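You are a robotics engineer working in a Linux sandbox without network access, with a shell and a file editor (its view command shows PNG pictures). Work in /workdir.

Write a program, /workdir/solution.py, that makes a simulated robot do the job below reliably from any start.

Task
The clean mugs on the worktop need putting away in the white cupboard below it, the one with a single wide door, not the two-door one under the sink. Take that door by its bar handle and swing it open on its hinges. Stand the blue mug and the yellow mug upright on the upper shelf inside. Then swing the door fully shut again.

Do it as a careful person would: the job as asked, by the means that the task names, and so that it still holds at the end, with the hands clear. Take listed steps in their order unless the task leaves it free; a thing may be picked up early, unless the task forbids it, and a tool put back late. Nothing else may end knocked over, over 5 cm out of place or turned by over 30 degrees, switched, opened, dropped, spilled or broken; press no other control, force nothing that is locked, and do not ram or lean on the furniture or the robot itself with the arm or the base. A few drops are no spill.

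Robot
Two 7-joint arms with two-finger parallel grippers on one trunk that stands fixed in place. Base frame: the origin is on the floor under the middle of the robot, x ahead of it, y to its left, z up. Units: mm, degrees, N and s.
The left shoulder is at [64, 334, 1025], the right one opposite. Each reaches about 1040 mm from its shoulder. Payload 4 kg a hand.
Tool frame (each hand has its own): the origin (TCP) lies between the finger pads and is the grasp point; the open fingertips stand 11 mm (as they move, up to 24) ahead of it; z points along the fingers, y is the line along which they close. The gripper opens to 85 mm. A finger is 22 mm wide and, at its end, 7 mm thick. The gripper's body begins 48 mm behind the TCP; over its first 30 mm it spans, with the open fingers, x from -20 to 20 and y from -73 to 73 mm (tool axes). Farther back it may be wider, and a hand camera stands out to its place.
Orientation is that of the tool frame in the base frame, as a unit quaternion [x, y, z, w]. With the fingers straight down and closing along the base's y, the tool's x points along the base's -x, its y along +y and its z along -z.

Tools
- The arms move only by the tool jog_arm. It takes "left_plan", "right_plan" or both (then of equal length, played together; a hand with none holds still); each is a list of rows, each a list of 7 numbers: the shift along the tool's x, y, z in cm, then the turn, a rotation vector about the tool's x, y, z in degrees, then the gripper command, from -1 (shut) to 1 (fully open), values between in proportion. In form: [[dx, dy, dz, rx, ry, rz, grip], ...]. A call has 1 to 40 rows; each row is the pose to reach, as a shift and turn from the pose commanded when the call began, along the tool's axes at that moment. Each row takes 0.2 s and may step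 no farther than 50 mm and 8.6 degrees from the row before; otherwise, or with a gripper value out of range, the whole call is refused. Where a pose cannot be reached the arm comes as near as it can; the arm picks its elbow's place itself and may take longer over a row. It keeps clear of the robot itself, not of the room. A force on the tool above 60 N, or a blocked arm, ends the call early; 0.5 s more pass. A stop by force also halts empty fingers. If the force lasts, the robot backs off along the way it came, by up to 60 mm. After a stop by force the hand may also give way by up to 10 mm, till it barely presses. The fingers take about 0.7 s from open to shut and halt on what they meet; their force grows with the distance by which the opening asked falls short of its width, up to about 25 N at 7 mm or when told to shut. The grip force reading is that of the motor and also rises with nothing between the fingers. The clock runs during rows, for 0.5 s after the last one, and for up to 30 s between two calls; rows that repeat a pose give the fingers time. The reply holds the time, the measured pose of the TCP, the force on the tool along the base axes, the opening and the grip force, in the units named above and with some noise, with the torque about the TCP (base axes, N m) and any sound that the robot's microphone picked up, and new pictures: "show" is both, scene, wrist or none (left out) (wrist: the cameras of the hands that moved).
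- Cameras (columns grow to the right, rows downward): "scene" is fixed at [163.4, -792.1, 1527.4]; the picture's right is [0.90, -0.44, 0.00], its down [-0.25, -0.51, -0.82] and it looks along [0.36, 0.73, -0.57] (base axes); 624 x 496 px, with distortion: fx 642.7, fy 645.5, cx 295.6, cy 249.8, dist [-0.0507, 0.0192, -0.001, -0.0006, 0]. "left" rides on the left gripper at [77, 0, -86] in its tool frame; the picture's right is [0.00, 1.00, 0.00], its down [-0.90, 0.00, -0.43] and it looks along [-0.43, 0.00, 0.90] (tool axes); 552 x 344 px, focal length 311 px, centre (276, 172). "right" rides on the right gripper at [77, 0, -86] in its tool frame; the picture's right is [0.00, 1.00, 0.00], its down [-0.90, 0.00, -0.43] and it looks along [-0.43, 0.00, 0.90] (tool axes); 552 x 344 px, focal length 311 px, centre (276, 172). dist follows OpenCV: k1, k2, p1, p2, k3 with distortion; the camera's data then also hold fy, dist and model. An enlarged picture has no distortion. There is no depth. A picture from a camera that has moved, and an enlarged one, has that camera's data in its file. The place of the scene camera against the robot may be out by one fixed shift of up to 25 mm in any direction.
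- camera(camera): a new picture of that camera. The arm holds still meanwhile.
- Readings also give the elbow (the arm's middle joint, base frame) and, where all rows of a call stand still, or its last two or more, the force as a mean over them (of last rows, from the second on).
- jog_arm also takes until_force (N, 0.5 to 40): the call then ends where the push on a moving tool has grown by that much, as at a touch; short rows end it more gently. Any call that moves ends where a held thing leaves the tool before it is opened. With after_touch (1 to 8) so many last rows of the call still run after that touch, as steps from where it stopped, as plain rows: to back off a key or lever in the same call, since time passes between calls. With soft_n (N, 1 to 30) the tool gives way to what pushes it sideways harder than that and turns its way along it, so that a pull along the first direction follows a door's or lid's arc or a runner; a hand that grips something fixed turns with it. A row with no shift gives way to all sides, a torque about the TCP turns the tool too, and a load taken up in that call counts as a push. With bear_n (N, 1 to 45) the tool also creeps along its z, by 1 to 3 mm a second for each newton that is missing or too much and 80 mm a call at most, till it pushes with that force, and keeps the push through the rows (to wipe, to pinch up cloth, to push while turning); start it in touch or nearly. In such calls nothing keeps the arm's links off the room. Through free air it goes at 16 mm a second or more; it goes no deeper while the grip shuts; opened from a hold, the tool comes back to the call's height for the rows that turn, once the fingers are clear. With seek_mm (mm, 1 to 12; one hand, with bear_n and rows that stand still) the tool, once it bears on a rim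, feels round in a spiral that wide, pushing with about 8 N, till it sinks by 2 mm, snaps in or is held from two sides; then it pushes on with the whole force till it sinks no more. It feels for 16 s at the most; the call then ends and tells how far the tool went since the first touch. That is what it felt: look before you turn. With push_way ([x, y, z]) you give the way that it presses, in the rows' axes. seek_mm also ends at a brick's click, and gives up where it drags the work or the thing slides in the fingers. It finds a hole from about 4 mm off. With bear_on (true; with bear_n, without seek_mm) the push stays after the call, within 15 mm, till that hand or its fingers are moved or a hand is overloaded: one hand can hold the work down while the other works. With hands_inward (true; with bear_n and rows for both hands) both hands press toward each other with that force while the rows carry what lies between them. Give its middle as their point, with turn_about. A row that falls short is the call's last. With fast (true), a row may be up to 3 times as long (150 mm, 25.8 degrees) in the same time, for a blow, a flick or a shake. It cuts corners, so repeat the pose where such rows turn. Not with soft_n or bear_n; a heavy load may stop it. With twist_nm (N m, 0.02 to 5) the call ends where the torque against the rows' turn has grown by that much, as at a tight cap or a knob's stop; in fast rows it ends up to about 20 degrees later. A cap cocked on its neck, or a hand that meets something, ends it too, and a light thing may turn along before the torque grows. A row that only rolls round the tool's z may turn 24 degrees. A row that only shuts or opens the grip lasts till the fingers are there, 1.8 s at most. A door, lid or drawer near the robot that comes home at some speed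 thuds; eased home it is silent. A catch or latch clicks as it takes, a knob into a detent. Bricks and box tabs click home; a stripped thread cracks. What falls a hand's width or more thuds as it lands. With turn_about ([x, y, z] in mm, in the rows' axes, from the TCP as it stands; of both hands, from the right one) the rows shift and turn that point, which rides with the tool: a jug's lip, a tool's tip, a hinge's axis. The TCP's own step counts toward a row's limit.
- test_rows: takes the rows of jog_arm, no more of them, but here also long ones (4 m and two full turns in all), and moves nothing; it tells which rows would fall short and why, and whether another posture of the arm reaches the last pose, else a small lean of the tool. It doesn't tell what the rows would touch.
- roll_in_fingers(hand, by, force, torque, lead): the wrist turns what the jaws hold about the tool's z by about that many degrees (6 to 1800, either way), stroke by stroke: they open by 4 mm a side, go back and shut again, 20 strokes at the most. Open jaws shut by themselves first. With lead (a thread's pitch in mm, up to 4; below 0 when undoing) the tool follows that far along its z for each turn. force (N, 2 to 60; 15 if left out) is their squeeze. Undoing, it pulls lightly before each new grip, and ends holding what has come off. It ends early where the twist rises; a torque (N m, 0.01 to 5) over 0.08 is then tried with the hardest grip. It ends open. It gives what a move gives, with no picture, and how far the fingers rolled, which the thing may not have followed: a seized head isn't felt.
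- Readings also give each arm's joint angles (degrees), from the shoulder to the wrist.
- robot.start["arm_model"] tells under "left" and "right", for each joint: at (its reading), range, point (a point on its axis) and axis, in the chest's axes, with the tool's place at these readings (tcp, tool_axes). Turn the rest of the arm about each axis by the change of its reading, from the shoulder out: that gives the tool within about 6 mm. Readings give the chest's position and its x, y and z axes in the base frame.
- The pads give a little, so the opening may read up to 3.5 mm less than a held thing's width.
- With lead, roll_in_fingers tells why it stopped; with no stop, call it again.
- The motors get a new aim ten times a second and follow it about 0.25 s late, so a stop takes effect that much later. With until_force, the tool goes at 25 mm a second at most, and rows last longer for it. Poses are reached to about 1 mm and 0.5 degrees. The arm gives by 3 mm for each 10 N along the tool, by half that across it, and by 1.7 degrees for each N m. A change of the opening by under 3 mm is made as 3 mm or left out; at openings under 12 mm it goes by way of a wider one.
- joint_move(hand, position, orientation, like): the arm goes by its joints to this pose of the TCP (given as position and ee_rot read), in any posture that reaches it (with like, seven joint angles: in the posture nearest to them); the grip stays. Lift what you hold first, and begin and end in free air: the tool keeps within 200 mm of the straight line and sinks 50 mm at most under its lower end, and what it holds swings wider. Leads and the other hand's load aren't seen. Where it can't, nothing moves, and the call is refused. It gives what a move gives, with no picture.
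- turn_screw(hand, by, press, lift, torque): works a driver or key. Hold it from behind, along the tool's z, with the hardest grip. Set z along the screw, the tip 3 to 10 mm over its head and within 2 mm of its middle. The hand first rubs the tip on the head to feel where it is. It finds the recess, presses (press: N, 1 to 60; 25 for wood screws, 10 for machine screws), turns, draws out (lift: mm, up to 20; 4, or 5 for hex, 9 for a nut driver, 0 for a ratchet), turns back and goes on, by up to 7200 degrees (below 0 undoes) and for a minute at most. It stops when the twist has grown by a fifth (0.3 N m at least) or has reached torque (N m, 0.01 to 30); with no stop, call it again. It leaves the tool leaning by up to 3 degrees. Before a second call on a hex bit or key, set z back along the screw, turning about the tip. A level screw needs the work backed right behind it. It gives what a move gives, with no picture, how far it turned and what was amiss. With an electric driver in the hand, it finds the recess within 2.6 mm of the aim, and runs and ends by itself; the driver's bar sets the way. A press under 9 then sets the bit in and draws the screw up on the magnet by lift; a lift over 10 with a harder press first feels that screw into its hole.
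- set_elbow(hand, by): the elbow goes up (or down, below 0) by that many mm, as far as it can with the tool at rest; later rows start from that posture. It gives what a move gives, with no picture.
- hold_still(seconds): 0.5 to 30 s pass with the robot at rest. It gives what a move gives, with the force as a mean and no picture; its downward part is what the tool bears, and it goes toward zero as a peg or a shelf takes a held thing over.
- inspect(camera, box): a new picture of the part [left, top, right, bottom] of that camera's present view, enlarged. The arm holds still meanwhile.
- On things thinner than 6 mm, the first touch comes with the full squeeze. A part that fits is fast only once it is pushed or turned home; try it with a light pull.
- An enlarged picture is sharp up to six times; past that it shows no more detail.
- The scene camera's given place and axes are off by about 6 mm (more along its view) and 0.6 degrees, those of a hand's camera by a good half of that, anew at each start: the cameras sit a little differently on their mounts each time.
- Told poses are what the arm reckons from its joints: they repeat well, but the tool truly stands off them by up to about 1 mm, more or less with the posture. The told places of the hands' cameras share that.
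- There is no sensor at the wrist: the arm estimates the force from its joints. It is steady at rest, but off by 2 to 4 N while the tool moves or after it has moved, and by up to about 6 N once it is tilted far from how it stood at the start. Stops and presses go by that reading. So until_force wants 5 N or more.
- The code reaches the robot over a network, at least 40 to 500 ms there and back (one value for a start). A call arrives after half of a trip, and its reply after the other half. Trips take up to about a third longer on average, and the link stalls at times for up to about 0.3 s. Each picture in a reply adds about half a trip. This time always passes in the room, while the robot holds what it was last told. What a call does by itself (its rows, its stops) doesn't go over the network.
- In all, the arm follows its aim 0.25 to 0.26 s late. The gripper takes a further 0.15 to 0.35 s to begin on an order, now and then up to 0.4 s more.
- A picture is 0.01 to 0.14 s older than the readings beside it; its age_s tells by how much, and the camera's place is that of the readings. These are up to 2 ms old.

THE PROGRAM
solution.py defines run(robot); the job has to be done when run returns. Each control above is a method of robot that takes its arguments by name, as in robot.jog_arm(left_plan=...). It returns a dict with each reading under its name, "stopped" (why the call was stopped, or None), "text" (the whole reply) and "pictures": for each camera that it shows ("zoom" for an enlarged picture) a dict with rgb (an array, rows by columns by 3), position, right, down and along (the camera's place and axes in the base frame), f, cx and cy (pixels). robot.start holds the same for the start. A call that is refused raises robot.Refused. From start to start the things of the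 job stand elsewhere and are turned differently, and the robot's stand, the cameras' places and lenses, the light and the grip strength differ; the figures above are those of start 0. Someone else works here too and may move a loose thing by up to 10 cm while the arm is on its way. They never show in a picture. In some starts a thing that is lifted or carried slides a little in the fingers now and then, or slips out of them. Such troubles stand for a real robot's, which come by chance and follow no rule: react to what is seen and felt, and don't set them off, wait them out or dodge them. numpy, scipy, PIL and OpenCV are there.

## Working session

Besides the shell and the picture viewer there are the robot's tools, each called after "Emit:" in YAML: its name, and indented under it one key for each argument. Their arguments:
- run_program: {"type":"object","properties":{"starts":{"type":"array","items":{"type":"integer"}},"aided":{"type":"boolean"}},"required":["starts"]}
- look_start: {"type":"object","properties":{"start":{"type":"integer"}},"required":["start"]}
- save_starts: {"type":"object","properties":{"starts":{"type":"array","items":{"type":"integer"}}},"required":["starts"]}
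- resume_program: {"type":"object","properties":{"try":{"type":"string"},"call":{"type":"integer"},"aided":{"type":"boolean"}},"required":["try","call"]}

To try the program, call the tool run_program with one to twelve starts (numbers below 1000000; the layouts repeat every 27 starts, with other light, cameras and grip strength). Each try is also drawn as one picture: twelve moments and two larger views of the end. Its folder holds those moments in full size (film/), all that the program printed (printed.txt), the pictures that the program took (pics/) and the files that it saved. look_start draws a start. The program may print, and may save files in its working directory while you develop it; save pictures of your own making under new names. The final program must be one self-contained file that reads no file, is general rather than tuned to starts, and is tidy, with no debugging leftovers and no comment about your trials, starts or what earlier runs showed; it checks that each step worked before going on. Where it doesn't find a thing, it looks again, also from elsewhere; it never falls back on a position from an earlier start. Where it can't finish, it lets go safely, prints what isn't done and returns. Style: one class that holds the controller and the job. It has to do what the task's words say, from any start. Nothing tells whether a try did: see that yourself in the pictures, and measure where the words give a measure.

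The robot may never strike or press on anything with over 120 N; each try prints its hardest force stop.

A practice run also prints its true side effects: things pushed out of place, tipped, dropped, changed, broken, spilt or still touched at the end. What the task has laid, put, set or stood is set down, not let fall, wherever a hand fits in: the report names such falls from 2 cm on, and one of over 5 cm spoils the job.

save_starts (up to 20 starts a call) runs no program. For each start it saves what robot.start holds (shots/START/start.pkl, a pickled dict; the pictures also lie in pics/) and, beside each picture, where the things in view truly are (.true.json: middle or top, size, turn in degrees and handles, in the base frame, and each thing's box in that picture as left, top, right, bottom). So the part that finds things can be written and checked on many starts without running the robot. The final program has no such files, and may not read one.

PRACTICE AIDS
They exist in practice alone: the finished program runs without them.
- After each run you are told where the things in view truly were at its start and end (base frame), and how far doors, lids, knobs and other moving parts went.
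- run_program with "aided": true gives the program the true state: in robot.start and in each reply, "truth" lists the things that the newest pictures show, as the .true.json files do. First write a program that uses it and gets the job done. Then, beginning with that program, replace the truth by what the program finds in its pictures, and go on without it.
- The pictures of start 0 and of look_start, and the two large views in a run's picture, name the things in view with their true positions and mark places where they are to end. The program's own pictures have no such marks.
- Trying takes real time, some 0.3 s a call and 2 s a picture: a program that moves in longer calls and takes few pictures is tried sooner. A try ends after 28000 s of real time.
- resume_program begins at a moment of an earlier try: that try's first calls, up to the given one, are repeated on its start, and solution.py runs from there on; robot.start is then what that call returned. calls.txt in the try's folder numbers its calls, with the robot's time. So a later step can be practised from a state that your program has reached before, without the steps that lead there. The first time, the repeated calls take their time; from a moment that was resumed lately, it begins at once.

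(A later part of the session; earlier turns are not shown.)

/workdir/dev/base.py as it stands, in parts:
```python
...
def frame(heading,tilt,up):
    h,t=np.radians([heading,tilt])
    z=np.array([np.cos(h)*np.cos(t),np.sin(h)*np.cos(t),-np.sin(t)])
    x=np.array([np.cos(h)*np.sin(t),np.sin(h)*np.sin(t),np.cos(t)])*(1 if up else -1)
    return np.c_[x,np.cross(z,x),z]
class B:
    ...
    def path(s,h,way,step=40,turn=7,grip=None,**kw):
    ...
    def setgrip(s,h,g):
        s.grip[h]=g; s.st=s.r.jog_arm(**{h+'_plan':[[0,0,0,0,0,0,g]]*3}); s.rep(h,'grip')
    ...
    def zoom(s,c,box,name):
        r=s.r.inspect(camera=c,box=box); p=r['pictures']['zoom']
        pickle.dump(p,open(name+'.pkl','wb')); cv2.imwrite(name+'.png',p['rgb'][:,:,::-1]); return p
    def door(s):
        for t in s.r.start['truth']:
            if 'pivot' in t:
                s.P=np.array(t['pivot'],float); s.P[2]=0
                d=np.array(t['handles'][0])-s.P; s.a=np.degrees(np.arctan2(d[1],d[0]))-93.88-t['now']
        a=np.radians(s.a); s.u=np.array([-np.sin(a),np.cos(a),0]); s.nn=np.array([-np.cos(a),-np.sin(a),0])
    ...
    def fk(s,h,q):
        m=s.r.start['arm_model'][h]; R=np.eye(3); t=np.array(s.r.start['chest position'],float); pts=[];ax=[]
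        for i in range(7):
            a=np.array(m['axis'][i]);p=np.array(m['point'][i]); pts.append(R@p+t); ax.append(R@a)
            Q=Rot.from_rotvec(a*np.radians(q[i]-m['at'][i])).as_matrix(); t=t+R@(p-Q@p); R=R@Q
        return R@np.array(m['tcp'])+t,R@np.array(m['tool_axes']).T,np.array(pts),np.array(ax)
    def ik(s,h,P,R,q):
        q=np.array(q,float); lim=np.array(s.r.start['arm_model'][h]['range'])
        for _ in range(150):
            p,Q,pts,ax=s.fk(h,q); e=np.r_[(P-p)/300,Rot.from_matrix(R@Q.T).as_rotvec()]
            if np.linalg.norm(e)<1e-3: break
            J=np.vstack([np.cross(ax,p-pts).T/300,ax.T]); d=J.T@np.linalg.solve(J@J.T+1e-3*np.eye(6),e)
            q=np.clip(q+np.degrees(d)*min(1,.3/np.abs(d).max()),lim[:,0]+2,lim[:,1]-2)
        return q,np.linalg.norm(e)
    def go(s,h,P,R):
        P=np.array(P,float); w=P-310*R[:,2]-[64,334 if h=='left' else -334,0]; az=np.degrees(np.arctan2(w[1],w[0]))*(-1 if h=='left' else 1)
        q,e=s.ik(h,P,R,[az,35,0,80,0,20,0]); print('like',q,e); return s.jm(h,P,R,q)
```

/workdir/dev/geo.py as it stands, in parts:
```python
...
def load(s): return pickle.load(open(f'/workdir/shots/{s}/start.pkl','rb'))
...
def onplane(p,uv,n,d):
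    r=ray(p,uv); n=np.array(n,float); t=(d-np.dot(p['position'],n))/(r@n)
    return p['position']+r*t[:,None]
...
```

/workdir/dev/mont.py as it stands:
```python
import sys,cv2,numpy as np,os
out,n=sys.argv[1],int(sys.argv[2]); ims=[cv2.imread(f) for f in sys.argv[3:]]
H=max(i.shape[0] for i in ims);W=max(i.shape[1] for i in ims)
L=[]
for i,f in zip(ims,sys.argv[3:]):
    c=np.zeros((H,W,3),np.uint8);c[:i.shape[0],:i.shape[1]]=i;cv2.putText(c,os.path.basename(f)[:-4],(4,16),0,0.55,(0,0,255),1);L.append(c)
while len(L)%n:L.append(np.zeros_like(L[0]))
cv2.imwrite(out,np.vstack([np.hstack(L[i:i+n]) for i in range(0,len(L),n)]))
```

Emit:
run_program:
  starts: [0]
  aided: true

```text
start 0: the program ran to its end; ended at 60 s after 36 calls; force stops 0; side effects: none; picture: runs/004_start0/film.png
truly, at the start (base frame, mm): laundry counter cupboard door middle [777.0, -60.0, 510.0], turned to 0.0 degrees (shut 0.0, open 94.0); mug middle [788.0, -83.0, 957.0], turned -61.0 degrees; mug middle [781.0, -296.0, 957.0], turned 101.0 degrees
truly, at the end (base frame, mm): laundry counter cupboard door middle [777.0, -60.0, 510.0], turned to 0.0 degrees (shut 0.0, open 94.0); mug middle [798.0, -100.0, 957.0], turned -77.0 degrees; mug middle [781.0, -280.0, 957.0], turned 121.0 degrees; thimble middle [888.0, -40.0, 921.0], turned 180.0 degrees; brooch middle [888.0, 40.0, 916.0], turned 180.0 degrees; measuring jug middle [928.0, 190.0, 982.0], turned -90.0 degrees; ultrasonic cleaner start key middle [1045.0, -46.0, 958.0], slid to -0.0 (shut 0.0, open 2.0); ultrasonic cleaner middle [1127.0, -10.0, 960.0], turned -90.0 degrees
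truly, parts that move: laundry counter cupboard door turns from 0 (shut) to 94 (open) degrees: 0 at the start, 0 to 0 on the way, 0 at the end; ultrasonic cleaner start key slides from 0 (shut) to 2 (open) mm: -0 at the start, -0 to -0 on the way, -0 at the end; kettle switch turns from 0 (shut) to 14 (open) degrees: 0 at the start, 0 to 0 on the way, 0 at the end
.0, 922.0]}, {'name': 'ultrasonic cleaner start key', 'centre': [1045.0, -46.0, 958.0], 'moves': 'slides', 'axis': [0.0, 0.0, -1.0], 'now': -0.0, 'shut_open': [0.0, 2.0]}, {'name': 'measuring jug', 'centre': [928.0, 190.0, 982.0], 'size': [173.0, 120.0, 145.0], 'yaw': -90.0, 'tilt': 0, 'foot_top_z': [910.0, 1055.0], 'handles': [[928.0, 109.0, 990.0]]}, {'name': 'kettle switch', 'centre': [1051.0, -288.0, 948.0], 'handles': [[1047.0, -290.0, 952.0]], 'moves': 'turns', 'axis': [0.5, -0.87, 0.0], 'pivot': [1085.0, -268.0, 948.0], 'now': 0.0, 'shut_open': [0.0, 14.0]}, {'name': 'ultrasonic cleaner', 'centre': [1127.0, -10.0, 960.0], 'size': [166.0, 208.0, 100.0], 'yaw': -90.0, 'tilt': 0, 'foot_top_z': [910.0, 1010.0]}, {'name': 'kettle base', 'centre': [1148.0, -232.0, 921.0], 'size': [179.0, 179.0, 23.0], 'yaw': -90.0, 'tilt': 0, 'foot_top_z': [910.0, 933.0]}, {'name': 'kettle', 'centre': [1148.0, -264.0, 1024.0], 'size': [219.0, 156.0, 196.0], 'yaw': -90.0, 'tilt': 0, 'foot_top_z': [926.0, 1122.0], 'handles': [[1148.0, -357.0, 1039.0]]}]
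time: 54.2
left_position: [299.4, 349.9, 1199.8]
left_ee_rot: [0.001, 1.0, 0.0, 0.0]
left_ft_force: [0.3, -2.7, 2.8]
left_mean force: [0.31, -2.76, 2.8]
left_ft_torque: [0.31, -0.05, -0.04]
left_grip_width: 85.1
left_finger_force: 0.1
left_joint angles: [34.2, -11.7, 28.8, 87.1, 5.7, 103.2, 175.5]
left_elbow: [-4.9, 381.0, 1436.9]
right_position: [788.1, -83.4, 1006.7]
right_ee_rot: [0.864, -0.076, 0.497, 0.043]
right_ft_force: [-1.2, -1.6, -2.0]
right_mean force: [-1.26, -1.72, -2.0]
right_ft_torque: [-0.01, 0.25, 0.04]
right_grip_width: 78.5
right_finger_force: 25.1
right_joint angles: [59.2, 51.0, 52.2, 81.6, 8.5, 13.0, -55.2]
right_elbow: [236.1, -49.9, 1286.0]
chest position: [0.1, 0.1, 1024.9]
chest axes: [[1.0, 0.0, -0.0001], [0.0, 1.0, 0.0], [0.0001, 0.0, 1.0]]
path right t 56.9 p [788.3, -83.1, 968.8] F [-3.7, -1.5, 2.1] T [0.02, 0.49, 0.23] w 78.5 25.2 q [59.8, 55.0, 53.2, 83.5, 6.9, 8.9, -57.3] el [241.9, -33.9, 1262.0] STOP stopped in row 5 (right hand): the force on the tool changed by as much as was asked; the commanded pose now lies on the row's line, as far along as the tool got
grip right t 58.4 p [788.3, -83.1, 968.9] F [-3.5, -1.2, 3.5] T [-0.05, 0.41, 0.04] w 85.1 0.0 q [59.8, 55.0, 53.2, 83.5, 6.9, 8.9, -57.2] el [241.9, -33.9, 1262.0]  
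path right t 59.7 p [694.6, -65.9, 1023.3] F [-2.3, -3.8, -0.6] T [0.27, 0.09, 0.49] w 85.1 0.1 q [76.0, 47.1, 63.0, 95.3, 7.9, 12.1, -58.0] el [144.1, -29.0, 1307.1]
```

```bash
cd /workdir/runs/004_start0; python3 - <<'E'
import re,ast
for l in open('printed.txt'):
    l=l.rstrip()
    if l.startswith("[{'name"): print([ (t['centre'],t['yaw'],t['tilt']) for t in ast.literal_eval(l) if t['name']=='mug'])
    elif re.match('(left|right)_|chest|time',l): pass
    else: print(re.sub(r' T \[.*?\]| el \[.*?\]','',l)[:700])
E
python3 ../../dev/mont.py ../../dev/m.png 3 a.png b.png c.png d.png e.png f.png g.png h.png i.png; python3 ../../dev/mont.py ../../dev/m2.png 3 bz.png fz.png iz.png
```

```text
path left t 2.3 p [298.8, 350.3, 1200.0] F [-1.0, -0.6, 2.2] w 85.1 0.1 q [34.2, -11.9, 29.0, 87.2, 5.6, 103.2, 175.6]
like [ 14.4  -3.3   8.1 107.3   9.3  31.5 -12.1] 0.0003065329085997479
jm right t 11.3 p [559.6, -300.3, 1150.0] F [-2.3, -2.1, 2.2] w 85.1 0.1 q [14.5, -3.4, 8.2, 107.4, 9.1, 31.3, -11.6]
path right t 18.0 p [589.5, -319.6, 945.1] F [-1.6, -4.9, 2.4] w 85.1 0.0 q [-47.0, 77.8, -46.8, 143.7, 29.8, -90.5, 55.3]
path right t 23.5 p [690.9, -314.4, 1077.4] F [-2.7, -1.1, 2.5] w 85.1 0.0 q [-15.5, 19.1, -15.9, 95.5, -11.3, 22.7, 22.1]
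path right t 25.4 p [745.8, -336.4, 1035.1] F [-4.0, -4.6, -0.1] w 38.0 0.1 q [-16.4, 28.7, -16.1, 89.4, -10.9, 19.5, 25.1]
path right t 27.4 p [788.1, -327.5, 996.1] F [-1.9, -4.5, 6.4] w 38.0 0.1 q [-14.0, 36.2, -15.3, 84.2, -10.2, 17.1, 24.8]
grip right t 29.4 p [787.9, -327.6, 997.5] F [-1.6, -2.5, 5.8] w 12.4 24.9 q [-13.7, 36.1, -14.8, 83.7, -10.0, 18.0, 24.6]
path right t 32.1 p [786.9, -328.2, 1028.5] F [-0.5, -2.1, -1.7] w 12.4 24.4 q [-12.3, 33.6, -12.9, 81.8, -9.6, 21.5, 22.7]
[([788.0, -83.0, 957.0], -61.0, 0), ([775.0, -280.0, 989.0], 124.0, 5)]
{'stopped': None, 'text': 'right hand would fall short: row 1, 2 (row 1: joint 4 at its end (1 is at the shoulder); short by 77.0 mm and 0.0 degrees; another posture of the arm reaches the last pose)', 'right hand would fall short': 'row 1, 2 (row 1: joint 4 at its end (1 is at the shoulder); short by 77.0 mm and 0.0 degrees; another posture of the arm reaches the last pose)', 'truth': [{'name': 'laundry counter cupboard door', 'centre': [777.0, -60.0, 510.0], 'handles': [[730.0, 202.0, 746.0]], 'moves': 'turns', 'axis': [0.0, 0.0, 1.0], 'pivot': [768.0, -358.0, 509.0], 'now': 0.0, 'shut_open': [0.0, 94.0]}, {'name': 'mug', 'centre': [788.0, -83.0, 957.0], 'size': [116.0, 78.0, 95.0], 'yaw':
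path right t 35.6 p [787.7, -329.2, 998.3] F [-2.7, -3.3, -0.7] w 12.4 24.5 q [-13.1, 35.7, -14.1, 84.2, -9.7, 17.2, 23.9] STOP stopped in row 5 (right hand): the force on the tool changed by as much as was asked; the commanded pose now lies on the row's line, as far along as the tool got
right joints allow a turn about the tool's z of: [240.0, -210.0]
stopped in row 5 (right hand): the force on the tool changed by as much as was asked; the commanded pose now lies on the row's line, as far along as the tool got
grip right t 37.5 p [787.3, -328.4, 998.9] F [-1.9, -3.5, 0.0] w 38.9 0.1 q [-13.0, 35.7, -14.1, 84.3, -9.7, 17.3, 23.8]
path right t 39.0 p [696.7, -346.1, 1084.1] F [-1.7, -2.3, 2.7] w 38.9 0.0 q [-22.2, 20.1, -19.6, 93.4, -13.1, 24.5, 26.9]
grip right t 40.9 p [697.2, -345.8, 1084.5] F [-1.7, -2.2, 2.3] w 85.1 0.0 q [-22.1, 20.1, -19.6, 93.3, -13.0, 24.7, 26.9]
path right t 44.0 p [693.7, -66.2, 1023.3] F [-0.2, -2.0, 2.8] w 85.1 0.0 q [75.9, 46.8, 62.6, 95.5, 9.7, 12.1, -59.6]
path right t 47.4 p [788.2, -83.7, 967.7] F [-3.5, -2.4, 1.9] w 85.1 0.0 q [60.0, 55.3, 53.5, 83.8, 7.3, 8.4, -58.1]
grip right t 50.0 p [787.9, -83.0, 968.9] F [-1.6, -2.5, 3.9] w 78.5 24.7 q [60.0, 55.1, 53.5, 84.0, 7.3, 8.3, -58.0]
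path right t 51.5 p [788.0, -84.0, 1006.4] F [-1.7, -1.7, -2.3] w 78.5 24.5 q [59.2, 51.0, 52.2, 81.6, 8.5, 13.0, -55.2]
[([798.0, -101.0, 995.0], -77.0, 0), ([781.0, -280.0, 957.0], 121.0, 0)]
path right t 56.9 p [788.3, -83.1, 968.8] F [-3.7, -1.5, 2.1] w 78.5 25.2 q [59.8, 55.0, 53.2, 83.5, 6.9, 8.9, -57.3] STOP stopped in row 5 (right hand): the force on the tool changed by as much as was asked; the commanded pose now lies on the row's line, as far along as the tool got
grip right t 58.4 p [788.3, -83.1, 968.9] F [-3.5, -1.2, 3.5] w 85.1 0.0 q [59.8, 55.0, 53.2, 83.5, 6.9, 8.9, -57.2]
path right t 59.7 p [694.6, -65.9, 1023.3] F [-2.3, -3.8, -0.6] w 85.1 0.1 q [76.0, 47.1, 63.0, 95.3, 7.9, 12.1, -58.0]
```

View /workdir/dev/m.png

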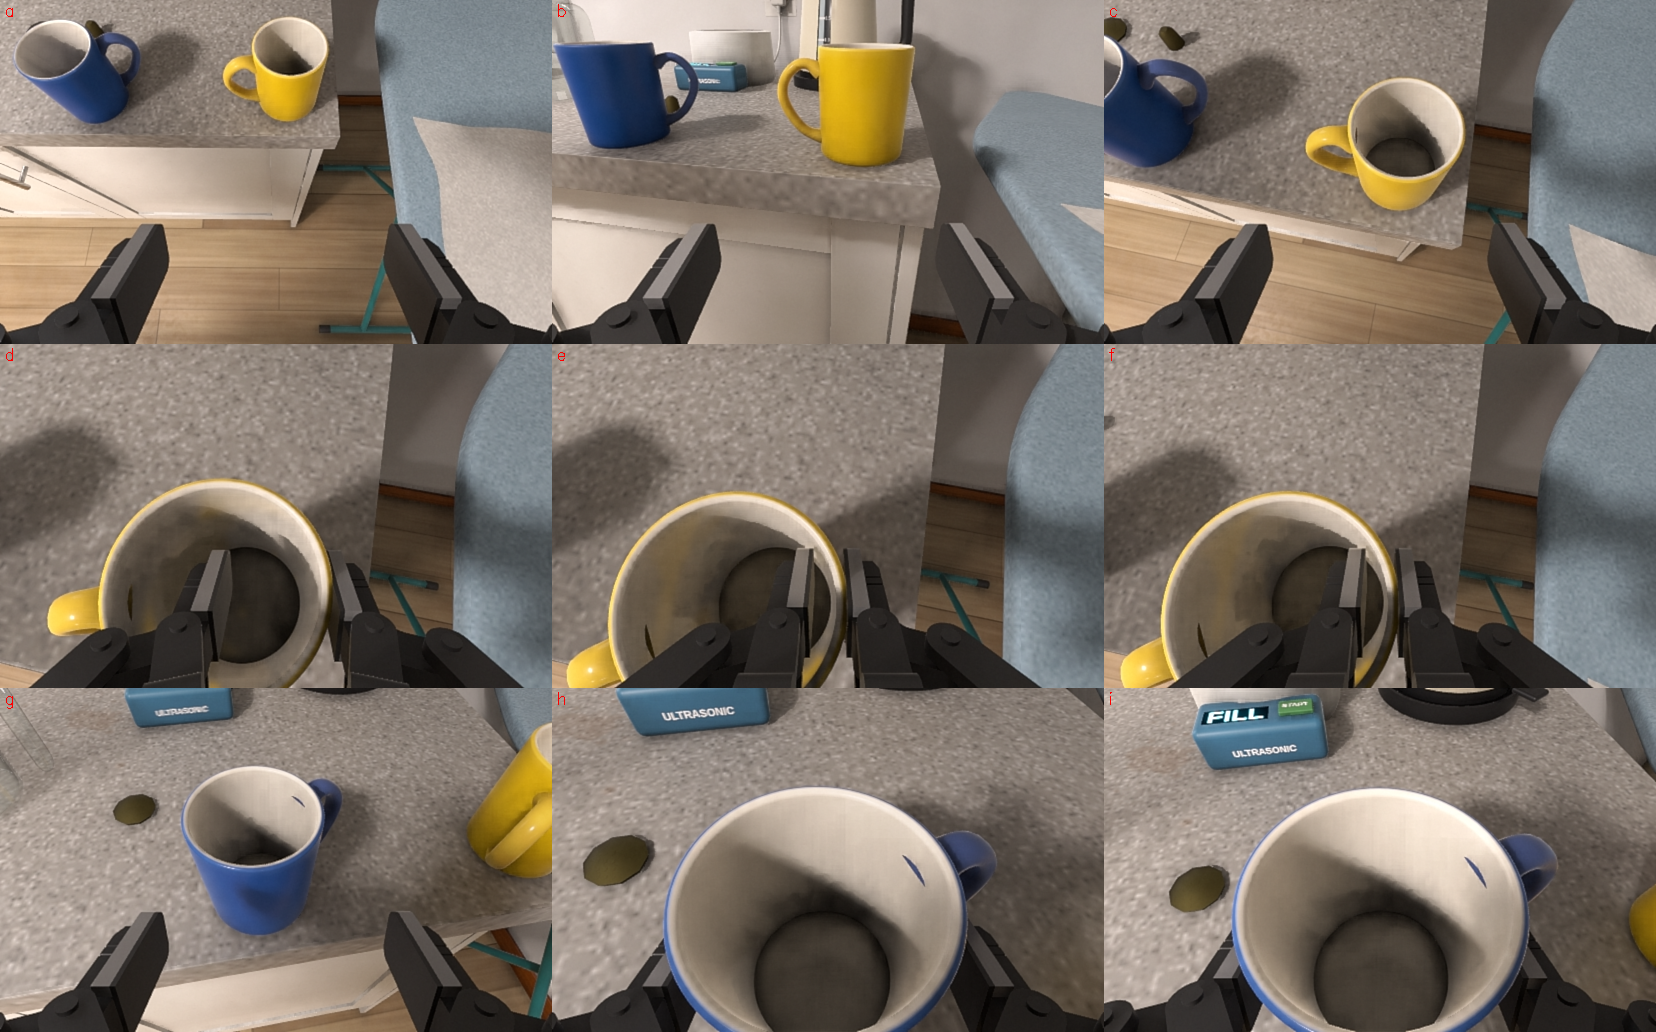

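View /workdir/dev/m2.png

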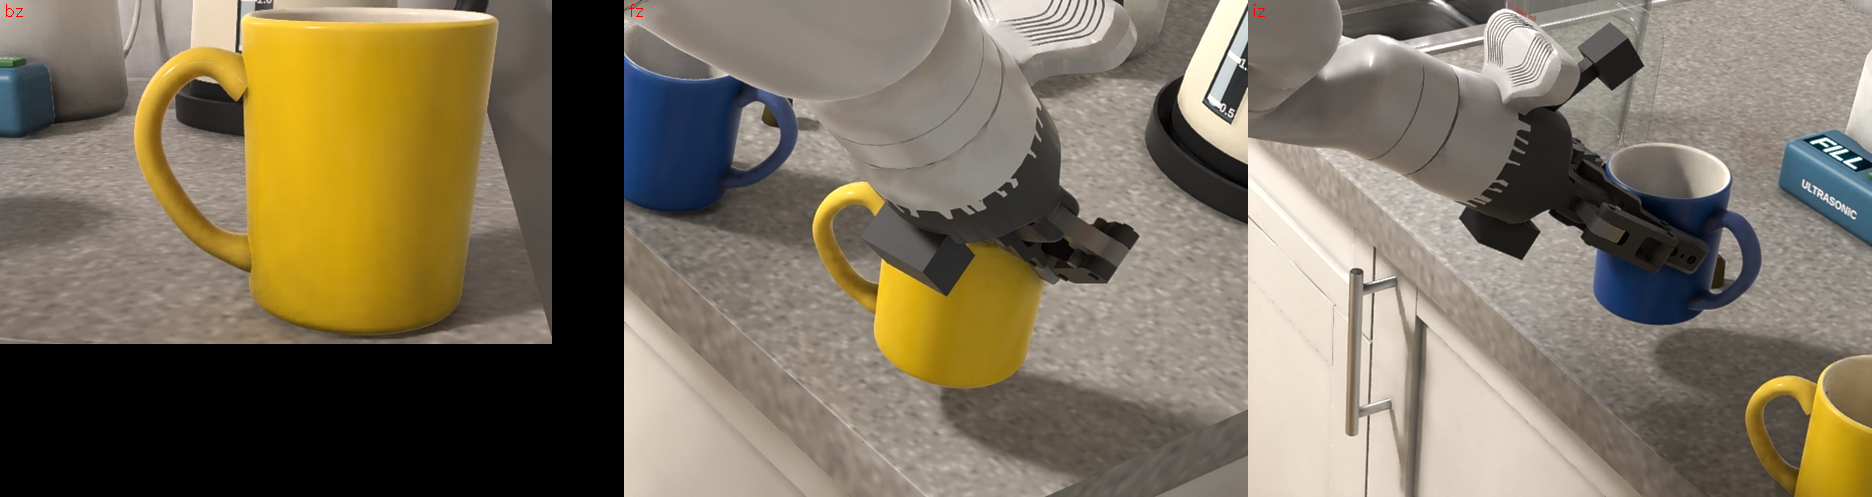

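```bash
cd /workdir/dev; head -c 900 ../runs/004_start0/calls.txt; cat > m2.py <<'E'
from geo import *
import re,ast
exec(open('base.py').read())
p=pickle.load(open('../runs/004_start0/bz.pkl','rb')); print(p['rgb'].shape,p['f'])
a=np.radians(101);h=np.array([np.cos(a),np.sin(a),0]);c=np.array([781,-296,910.])-19*h;n=np.cross(h,[0,0,1])
X=onplane(p,[(243,20),(498,20),(249,295),(462,298),(243,65),(205,47),(170,65),(143,105),(135,140),(150,195),(185,245),(220,266),(249,271),(238,100),(205,77),(172,100),(161,140),(175,190),(210,228),(247,235)],n,n@c)-c
print(np.c_[X@h,X[:,2]].round().tolist())
class R: start=load(0)
b=B(R)
for run in ('003','004'):
  last={'left':R.start['left_joint angles'],'right':R.start['right_joint angles']}
  for l in open(f'../runs/{run}_start0/printed.txt'):
    m=re.match(r'(\w+) (left|right) t .* q (\[.*?\])',l)
    if not m: continue
    h=m[2];q1=np.array(ast.literal_eval(m[3]));q=np.array(last[h],float);last[h]=q1
    if m[1]=='jm' or np.abs(q1-q).max()<8: continue
    p0,R0,_,_=b.fk(h,q);p1,R1,_,_=b.fk(h,q1);rv=Rot.from_matrix(R0.T@R1).as_rotvec();q0=q.copy()
    for t in np.linspace(0,1,40): q,e=b.ik(h,p0+(p1-p0)*t,R0@Rot.from_rotvec(rv*t).as_matrix(),q)
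    print(h[0],q0,'true',q1,'err',(q-q1).round())
E
python3 m2.py
```

```text
1 2.3 s jog_arm
2 11.3 s joint_move
3 11.5 s camera
4 18.0 s jog_arm
5 18.2 s camera
6 18.5 s inspect
7 23.5 s jog_arm
8 23.6 s camera
9 25.4 s jog_arm
10 27.4 s jog_arm
11 27.6 s camera
12 29.4 s jog_arm
13 29.7 s camera
14 32.1 s jog_arm
15 32.3 s camera
16 32.6 s camera
17 32.9 s inspect
18 33.2 s test_rows
19 35.6 s jog_arm
20 37.5 s jog_arm
21 39.0 s jog_arm
22 40.9 s jog_arm
23 44.0 s jog_arm
24 44.2 s camera
25 47.4 s jog_arm
26 47.6 s camera
27 50.0 s jog_arm
28 51.5 s jog_arm
29 51.7 s camera
30 52.0 s camera
31 52.4 s inspect
32 54.2 s hold_still
33 56.9 s jog_arm
34 58.4 s jog_arm
35 59.7 s jog_arm
36 59.9 s camera
(344, 552, 3) 822.9
[[39.0, 93.0], [-42.0, 93.0], [38.0, 0.0], [-40.0, -1.0], [39.0, 80.0], [51.0, 85.0], [62.0, 80.0], [72.0, 67.0], [75.0, 56.0], [72.0, 37.0], [60.0, 19.0], [48.0, 11.0], [38.0, 10.0], [41.0, 69.0], [51.0, 76.0], [62.0, 69.0], [67.0, 56.0], [63.0, 39.0], [51.0, 26.0], [38.0, 23.0]]
r [ 31.4   2.    1.2  76.9  -0.1 101.3 149.6] true [ 53.7  -8.9  75.5  70.1   9.  111.9 175. ] err [ 2. -1. -0. -0.  1.  0. -2.]
r [ 53.7  -8.9  75.5  70.1   9.  111.9 175. ] true [ 74.8 -24.4  84.8  83.1  24.6  98.6 163.4] err [-1.  6.  8.  0. -7. -3.  8.]
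l [ 43.5  11.5   6.   73.2  -1.2  95.4 142.2] true [ 39.1   5.4   8.  103.7  11.4  54.7 143.5] err [ 1. -0.  1.  0. -0. -0.  0.]
l [ 39.1   5.4   8.  103.7  11.4  54.7 143.5] true [ 37.3  25.7  22.7 119.3  28.2   3.2 132.6] err [ 0.  0.  0.  0. -4. -0.  3.]
l [ 37.3  25.7  22.7 119.3  28.2   3.2 132.6] true [ 23.7  42.1  19.7 116.6  26.1 -12.9 139.9] err [ 1.  0.  2.  0.  5. -1. -5.]
l [ 23.7  42.1  19.7 116.6  26.1 -12.9 139.9] true [ 14.6  40.7  -0.6  95.3  28.   17.1 139.9] err [ 1. -0.  1.  0. -2. -0.  2.]
l [ 14.6  40.7  -0.6  95.3  28.   17.1 139.9] true [ 17.   50.2   4.7  91.4  30.1   8.2 136.2] err [ 0.  0.  0.  0. -1. -0.  1.]
l [ 26.5  45.   10.5 104.3  28.6   7.6 126.9] true [ 42.   41.9  17.8 112.8  23.1  11.2 113.6] err [ 0.  0.  0.  0. -1. -0.  1.]
l [ 42.   41.9  17.8 112.8  23.1  11.2 113.6] true [ 56.4  40.2  21.7 116.7  11.7  16.4 107.8] err [-2. -0. -2. -0.  5.  0. -5.]
l [ 56.4  40.2  21.7 116.7  11.7  16.4 107.8] true [ 67.8  39.9  21.2 115.    6.1  24.5  94.8] err [ 1.  0.  1.  0. -1. -0.  1.]
l [ 67.8  39.9  21.2 115.    6.1  24.5  94.8] true [ 75.4  41.1  18.4 108.3   0.4  33.   83.4] err [ 1.  0.  1.  0. -1.  0.  1.]
l [ 75.4  41.1  18.4 108.3   0.4  33.   83.4] true [82.3 46.3 18.3 94.1 -5.2 45.7 72.9] err [-0. -0. -0. -0.  0. -0. -0.]
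l [82.2 46.1 18.1 93.7 -5.1 46.  72.7] true [83.3 33.3 18.7 83.1 -2.7 67.9 72.2] err [ 0.  0.  1.  0. -0.  0.  0.]
l [83.3 33.3 18.7 83.1 -2.7 67.9 72.2] true [ 51.2   4.5  21.  102.3   3.8  64.8 147.9] err [ 2. -0.  2.  0. -0. -0.  0.]
l [ 51.2   4.5  21.  102.3   3.8  64.8 147.9] true [ 65.3  34.2  44.8 140.5  18.7 -26.3 136.3] err [ 2.  1.  4.  0.  5. -1. -5.]
l [ 65.3  34.2  44.8 140.5  18.7 -26.3 136.3] true [ 62.6  76.9  36.3 129.3  -8.5 -60.6 131.2] err [ 1.  1.  1.  0.  1.  0. -1.]
l [ 62.6  76.9  36.3 129.3  -8.5 -60.6 131.2] true [ 29.   39.3  23.7 127.5  41.9 -26.7 140.8] err [ 10.   3.  15.   0.  10.  -7. -14.]
l [ 43.5  11.5   6.   73.2  -1.2  95.4 142.2] true [ 34.2 -11.9  29.   87.2   5.6 103.2 175.6] err [ 8. -1.  5.  0.  2.  0. -3.]
r [ 14.5  -3.4   8.2 107.4   9.1  31.3 -11.6] true [-47.   77.8 -46.8 143.7  29.8 -90.5  55.3] err [-1.  1. -2. -1. -0.  1.  2.]
r [-47.   77.8 -46.8 143.7  29.8 -90.5  55.3] true [-15.5  19.1 -15.9  95.5 -11.3  22.7  22.1] err [ 11.  -1.  14.   0. -13.   1.  11.]
r [-15.5  19.1 -15.9  95.5 -11.3  22.7  22.1] true [-16.4  28.7 -16.1  89.4 -10.9  19.5  25.1] err [-0.  0. -0. -0.  0. -0. -0.]
r [-13.   35.7 -14.1  84.3  -9.7  17.3  23.8] true [-22.2  20.1 -19.6  93.4 -13.1  24.5  26.9] err [ 0. -0.  0.  0. -0.  0.  0.]
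r [-22.1  20.1 -19.6  93.3 -13.   24.7  26.9] true [ 75.9  46.8  62.6  95.5   9.7  12.1 -59.6] err [  2.   2.   4.   0. -18.  -0.  16.]
r [ 75.9  46.8  62.6  95.5   9.7  12.1 -59.6] true [ 60.   55.3  53.5  83.8   7.3   8.4 -58.1] err [-0. -0. -0.  0.  1.  0. -1.]
r [ 59.8  55.   53.2  83.5   6.9   8.9 -57.2] true [ 76.   47.1  63.   95.3   7.9  12.1 -58. ] err [-0. -0. -0. -0.  1.  0. -0.]
```

```bash
cd /workdir; cat > dev/e3.py <<'E'
def run(robot):
    b=B(robot); b.door(); Z=np.array([0,0,1.]); b.rep=lambda *a:None
    b.path('left',[([300,350,1200],frame(0,90,0))])
    b.go('right',[560,-300,1150],frame(0,45,1))
    def mugs(tr):
        o=[]
        for t in tr:
            if t['name']=='mug':
                a=np.radians(t['yaw']); o.append((np.array(t['centre'])-19*np.array([np.cos(a),np.sin(a),0]),t['yaw'],t['tilt']))
        return o
    m=mugs(robot.start['truth']); k=1 if m[0][1]==-61 else 0
    c,yaw,_=m[k]
    tests=[(70,30,43),(85,30,43),(100,25,46),(112,20,50)] if k else [(180,40,24),(195,40,22),(208,40,20),(170,35,20)]
    for phi,tilt,d in tests:
        h=(yaw-phi+180)%360-180; R=frame(h,tilt,1); G=np.array([c[0],c[1],1005-d])
        b.path('right',[(G-R[:,2]*130+Z*60,R),(G-R[:,2]*100,R)]); f0=b.st['right_ft_force']
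        b.path('right',[(G,R)],step=8); near=lambda:min(mugs(robot.camera(camera='right')['truth']),key=lambda m:np.linalg.norm(m[0]-c))
        print('test',phi,tilt,d,'heading',h,'start',c,yaw,'err',np.array(b.st['right_position'])-G,'dF',np.array(b.st['right_ft_force'])-f0,'in',near())
        b.setgrip('right',-1); b.path('right',[(G+Z*30,R)],step=10); print('   lifted',near(),b.st['right_grip_width'])
        b.zoom('scene',[440,170,620,350] if k else [140,90,320,270],'z%d'%phi)
        b.path('right',[(G+Z*-8,R)],step=10,until_force=8); print('   down',np.array(b.st['right_position'])-G)
        b.setgrip('right',1); b.path('right',[(G-R[:,2]*100,R)],step=12); c,yaw,t=near(); print('   left',c,yaw,t)
        b.path('right',[(G-R[:,2]*130+Z*60,R)])
E
cat dev/base.py dev/e3.py > solution.py
```

```text
(no output)
```

Emit:
run_program:
  starts: [0,2]
  aided: true

```text
start 0: the program ran to its end; ended at 86 s after 50 calls; force stops 0; side effects: mug tipped; mug was dropped, not set down; picture: runs/005_start0/film.png
truly, at the start (base frame, mm): laundry counter cupboard door middle [777.0, -60.0, 510.0], turned to 0.0 degrees (shut 0.0, open 94.0); mug middle [788.0, -83.0, 957.0], turned -61.0 degrees; mug middle [781.0, -296.0, 957.0], turned 101.0 degrees
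truly, at the end (base frame, mm): laundry counter cupboard door middle [777.0, -60.0, 510.0], turned to 0.0 degrees (shut 0.0, open 94.0); mug middle [788.0, -83.0, 957.0], turned -61.0 degrees; mug middle [540.0, 80.0, 31.0], turned 44.0 degrees; linen napkin middle [608.0, -651.0, 880.0], its own corners [[775.0, -492.0, 880.0], [470.0, -487.0, 880.0], [453.0, -794.0, 880.0], [758.0, -799.0, 880.0]], 100% lying open; thimble middle [888.0, -40.0, 921.0], turned 180.0 degrees; ironing board middle [709.0, -650.0, 439.0], turned 0.0 degrees
truly, parts that move: laundry counter cupboard door turns from 0 (shut) to 94 (open) degrees: 0 at the start, 0 to 0 on the way, 0 at the end; ultrasonic cleaner start key slides from 0 (shut) to 2 (open) mm: -0 at the start, -0 to -0 on the way, -0 at the end; kettle switch turns from 0 (shut) to 14 (open) degrees: 0 at the start, 0 to 0 on the way, 0 at the end
like [ 14.4  -3.3   8.1 107.3   9.3  31.5 -12.1] 0.0003065329085997479
test 70 30 43 heading 31.0 start [ 784.6 -314.7  957. ] 101.0 err [-0.8  0.1 -0.4] dF [ 1.8 -2.3  1.4] in (array([ 786.6, -313.7,  957. ]), 101.0, 0)
   lifted (array([ 789. , -313.6,  988. ]), 102.0, 1) 77.6
   down [ 0.8  0.2 -0.6]
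   left [ 788.6 -312.7  957. ] 101.0 0
test 85 30 43 heading 16.0 start [ 788.6 -312.7  957. ] 101.0 err [ 0.1 -0.  -1.4] dF [ 0.  -0.8  1.1] in (array([ 792. , -311.6,  957. ]), 102.0, 0)
   lifted (array([ 793. , -312.6,  989. ]), 102.0, 0) 77.9
   down [ 0.3  0.1 -0.9]
   left [ 792.  -312.6  957. ] 102.0 0
test 100 25 46 heading 2.0 start [ 792.  -312.6  957. ] 102.0 err [ 0.1 -0.7  1.1] dF [-0.5  0.7  3.2] in (array([ 793.3, -312.5,  957. ]), 103.0, 0)
   lifted (array([ 790. , -312.6,  980. ]), 102.0, 13) 78.5
   down [ 0.4  0.1 14.2]
   left [ 729.2 -300.6  975. ] 119.0 27
test 112 20 50 heading 7.0 start [ 729.2 -300.6  975. ] 119.0 err [-0.2  0.   0. ] dF [-0.7  0.  -0.3] in (array([778.8, -66.4, 957. ]), -61.0, 0)
   lifted (array([778.8, -66.4, 957. ]), -61.0, 0) 0.0
   down [-0.  -0.4 -8.1]
   left [778.8 -66.4 957. ] -61.0 0

start 2: the program ran to its end; ended at 80 s after 50 calls; force stops 0; side effects: none; picture: runs/005_start2/film.png
truly, at the start (base frame, mm): laundry counter cupboard door middle [727.0, -10.0, 510.0], turned to 0.0 degrees (shut 0.0, open 94.0); mug middle [742.0, -124.0, 957.0], turned -161.0 degrees; mug middle [894.0, -147.0, 957.0], turned -99.0 degrees
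truly, at the end (base frame, mm): laundry counter cupboard door middle [727.0, -10.0, 510.0], turned to 0.0 degrees (shut 0.0, open 94.0); mug middle [746.0, -122.0, 957.0], turned -159.0 degrees; mug middle [894.0, -147.0, 957.0], turned -99.0 degrees; thimble middle [838.0, 10.0, 921.0], turned 180.0 degrees; brooch middle [838.0, 90.0, 916.0], turned 180.0 degrees; kettle switch middle [1001.0, -238.0, 948.0], turned to 0.0 degrees (shut 0.0, open 14.0); ultrasonic cleaner start key middle [995.0, 4.0, 958.0], slid to -0.0 (shut 0.0, open 2.0); kettle lid middle [1098.0, -186.0, 1125.0], turned to -0.0 degrees (shut 0.0, open 82.0); kettle middle [1098.0, -214.0, 1024.0], turned -90.0 degrees
truly, parts that move: laundry counter cupboard door turns from 0 (shut) to 94 (open) degrees: 0 at the start, 0 to 0 on the way, 0 at the end; kettle switch turns from 0 (shut) to 14 (open) degrees: 0 at the start, 0 to 0 on the way, 0 at the end; ultrasonic cleaner start key slides from 0 (shut) to 2 (open) mm: -0 at the start, -0 to -0 on the way, -0 at the end; kettle lid turns from 0 (shut) to 82 (open) degrees: -0 at the start, -0 to -0 on the way, -0 at the end
like [ 14.4  -3.3   8.1 107.3   9.2  31.4 -12.1] 0.0003012884107927105
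test 180 40 24 heading 19.0 start [ 760.  -117.8  957. ] -161.0 err [-0.7  0.4 -0.9] dF [0.3 0.1 0.1] in (array([ 760. , -117.8,  957. ]), -161.0, 0)
   lifted (array([ 761. , -117.8,  988. ]), -161.0, 0) 77.3
   down [ 0.4 -0.3 -0.6]
   left [ 761.  -117.8  957. ] -161.0 0
test 195 40 22 heading 4.0 start [ 761.  -117.8  957. ] -161.0 err [-0.5  0.8  0. ] dF [-0.5  0.3 -0.3] in (array([ 761. , -117.8,  957. ]), -161.0, 0)
   lifted (array([ 761.9, -117.5,  986. ]), -160.0, 0) 79.2
   down [-0.1  0.4  0.6]
   left [ 761.9 -116.5  957. ] -160.0 0
test 208 40 20 heading -8.0 start [ 761.9 -116.5  957. ] -160.0 err [-0.1  0.1 -0.2] dF [ 1.4 -0.7 -1.3] in (array([ 761.9, -116.5,  957. ]), -160.0, 0)
   lifted (array([ 762.9, -115.5,  986. ]), -160.0, 0) 78.1
   down [0.6 0.6 0.6]
   left [ 762.9 -115.5  957. ] -160.0 0
test 170 35 20 heading 30.0 start [ 762.9 -115.5  957. ] -160.0 err [-0.4  0.  -0.7] dF [-0.5  1.3  0.5] in (array([ 762.9, -115.5,  957. ]), -160.0, 0)
   lifted (array([ 763.9, -114.5,  988. ]), -160.0, 0) 79.2
   down [ 0.5 -0.2 -0.4]
   left [ 763.7 -115.2  957. ] -159.0 0
```

```bash
cd /workdir/runs/005_start0; python3 ../../dev/mont.py ../../dev/m.png 3 z85.png z100.png ../005_start2/z208.png
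```

```text
(no output)
```

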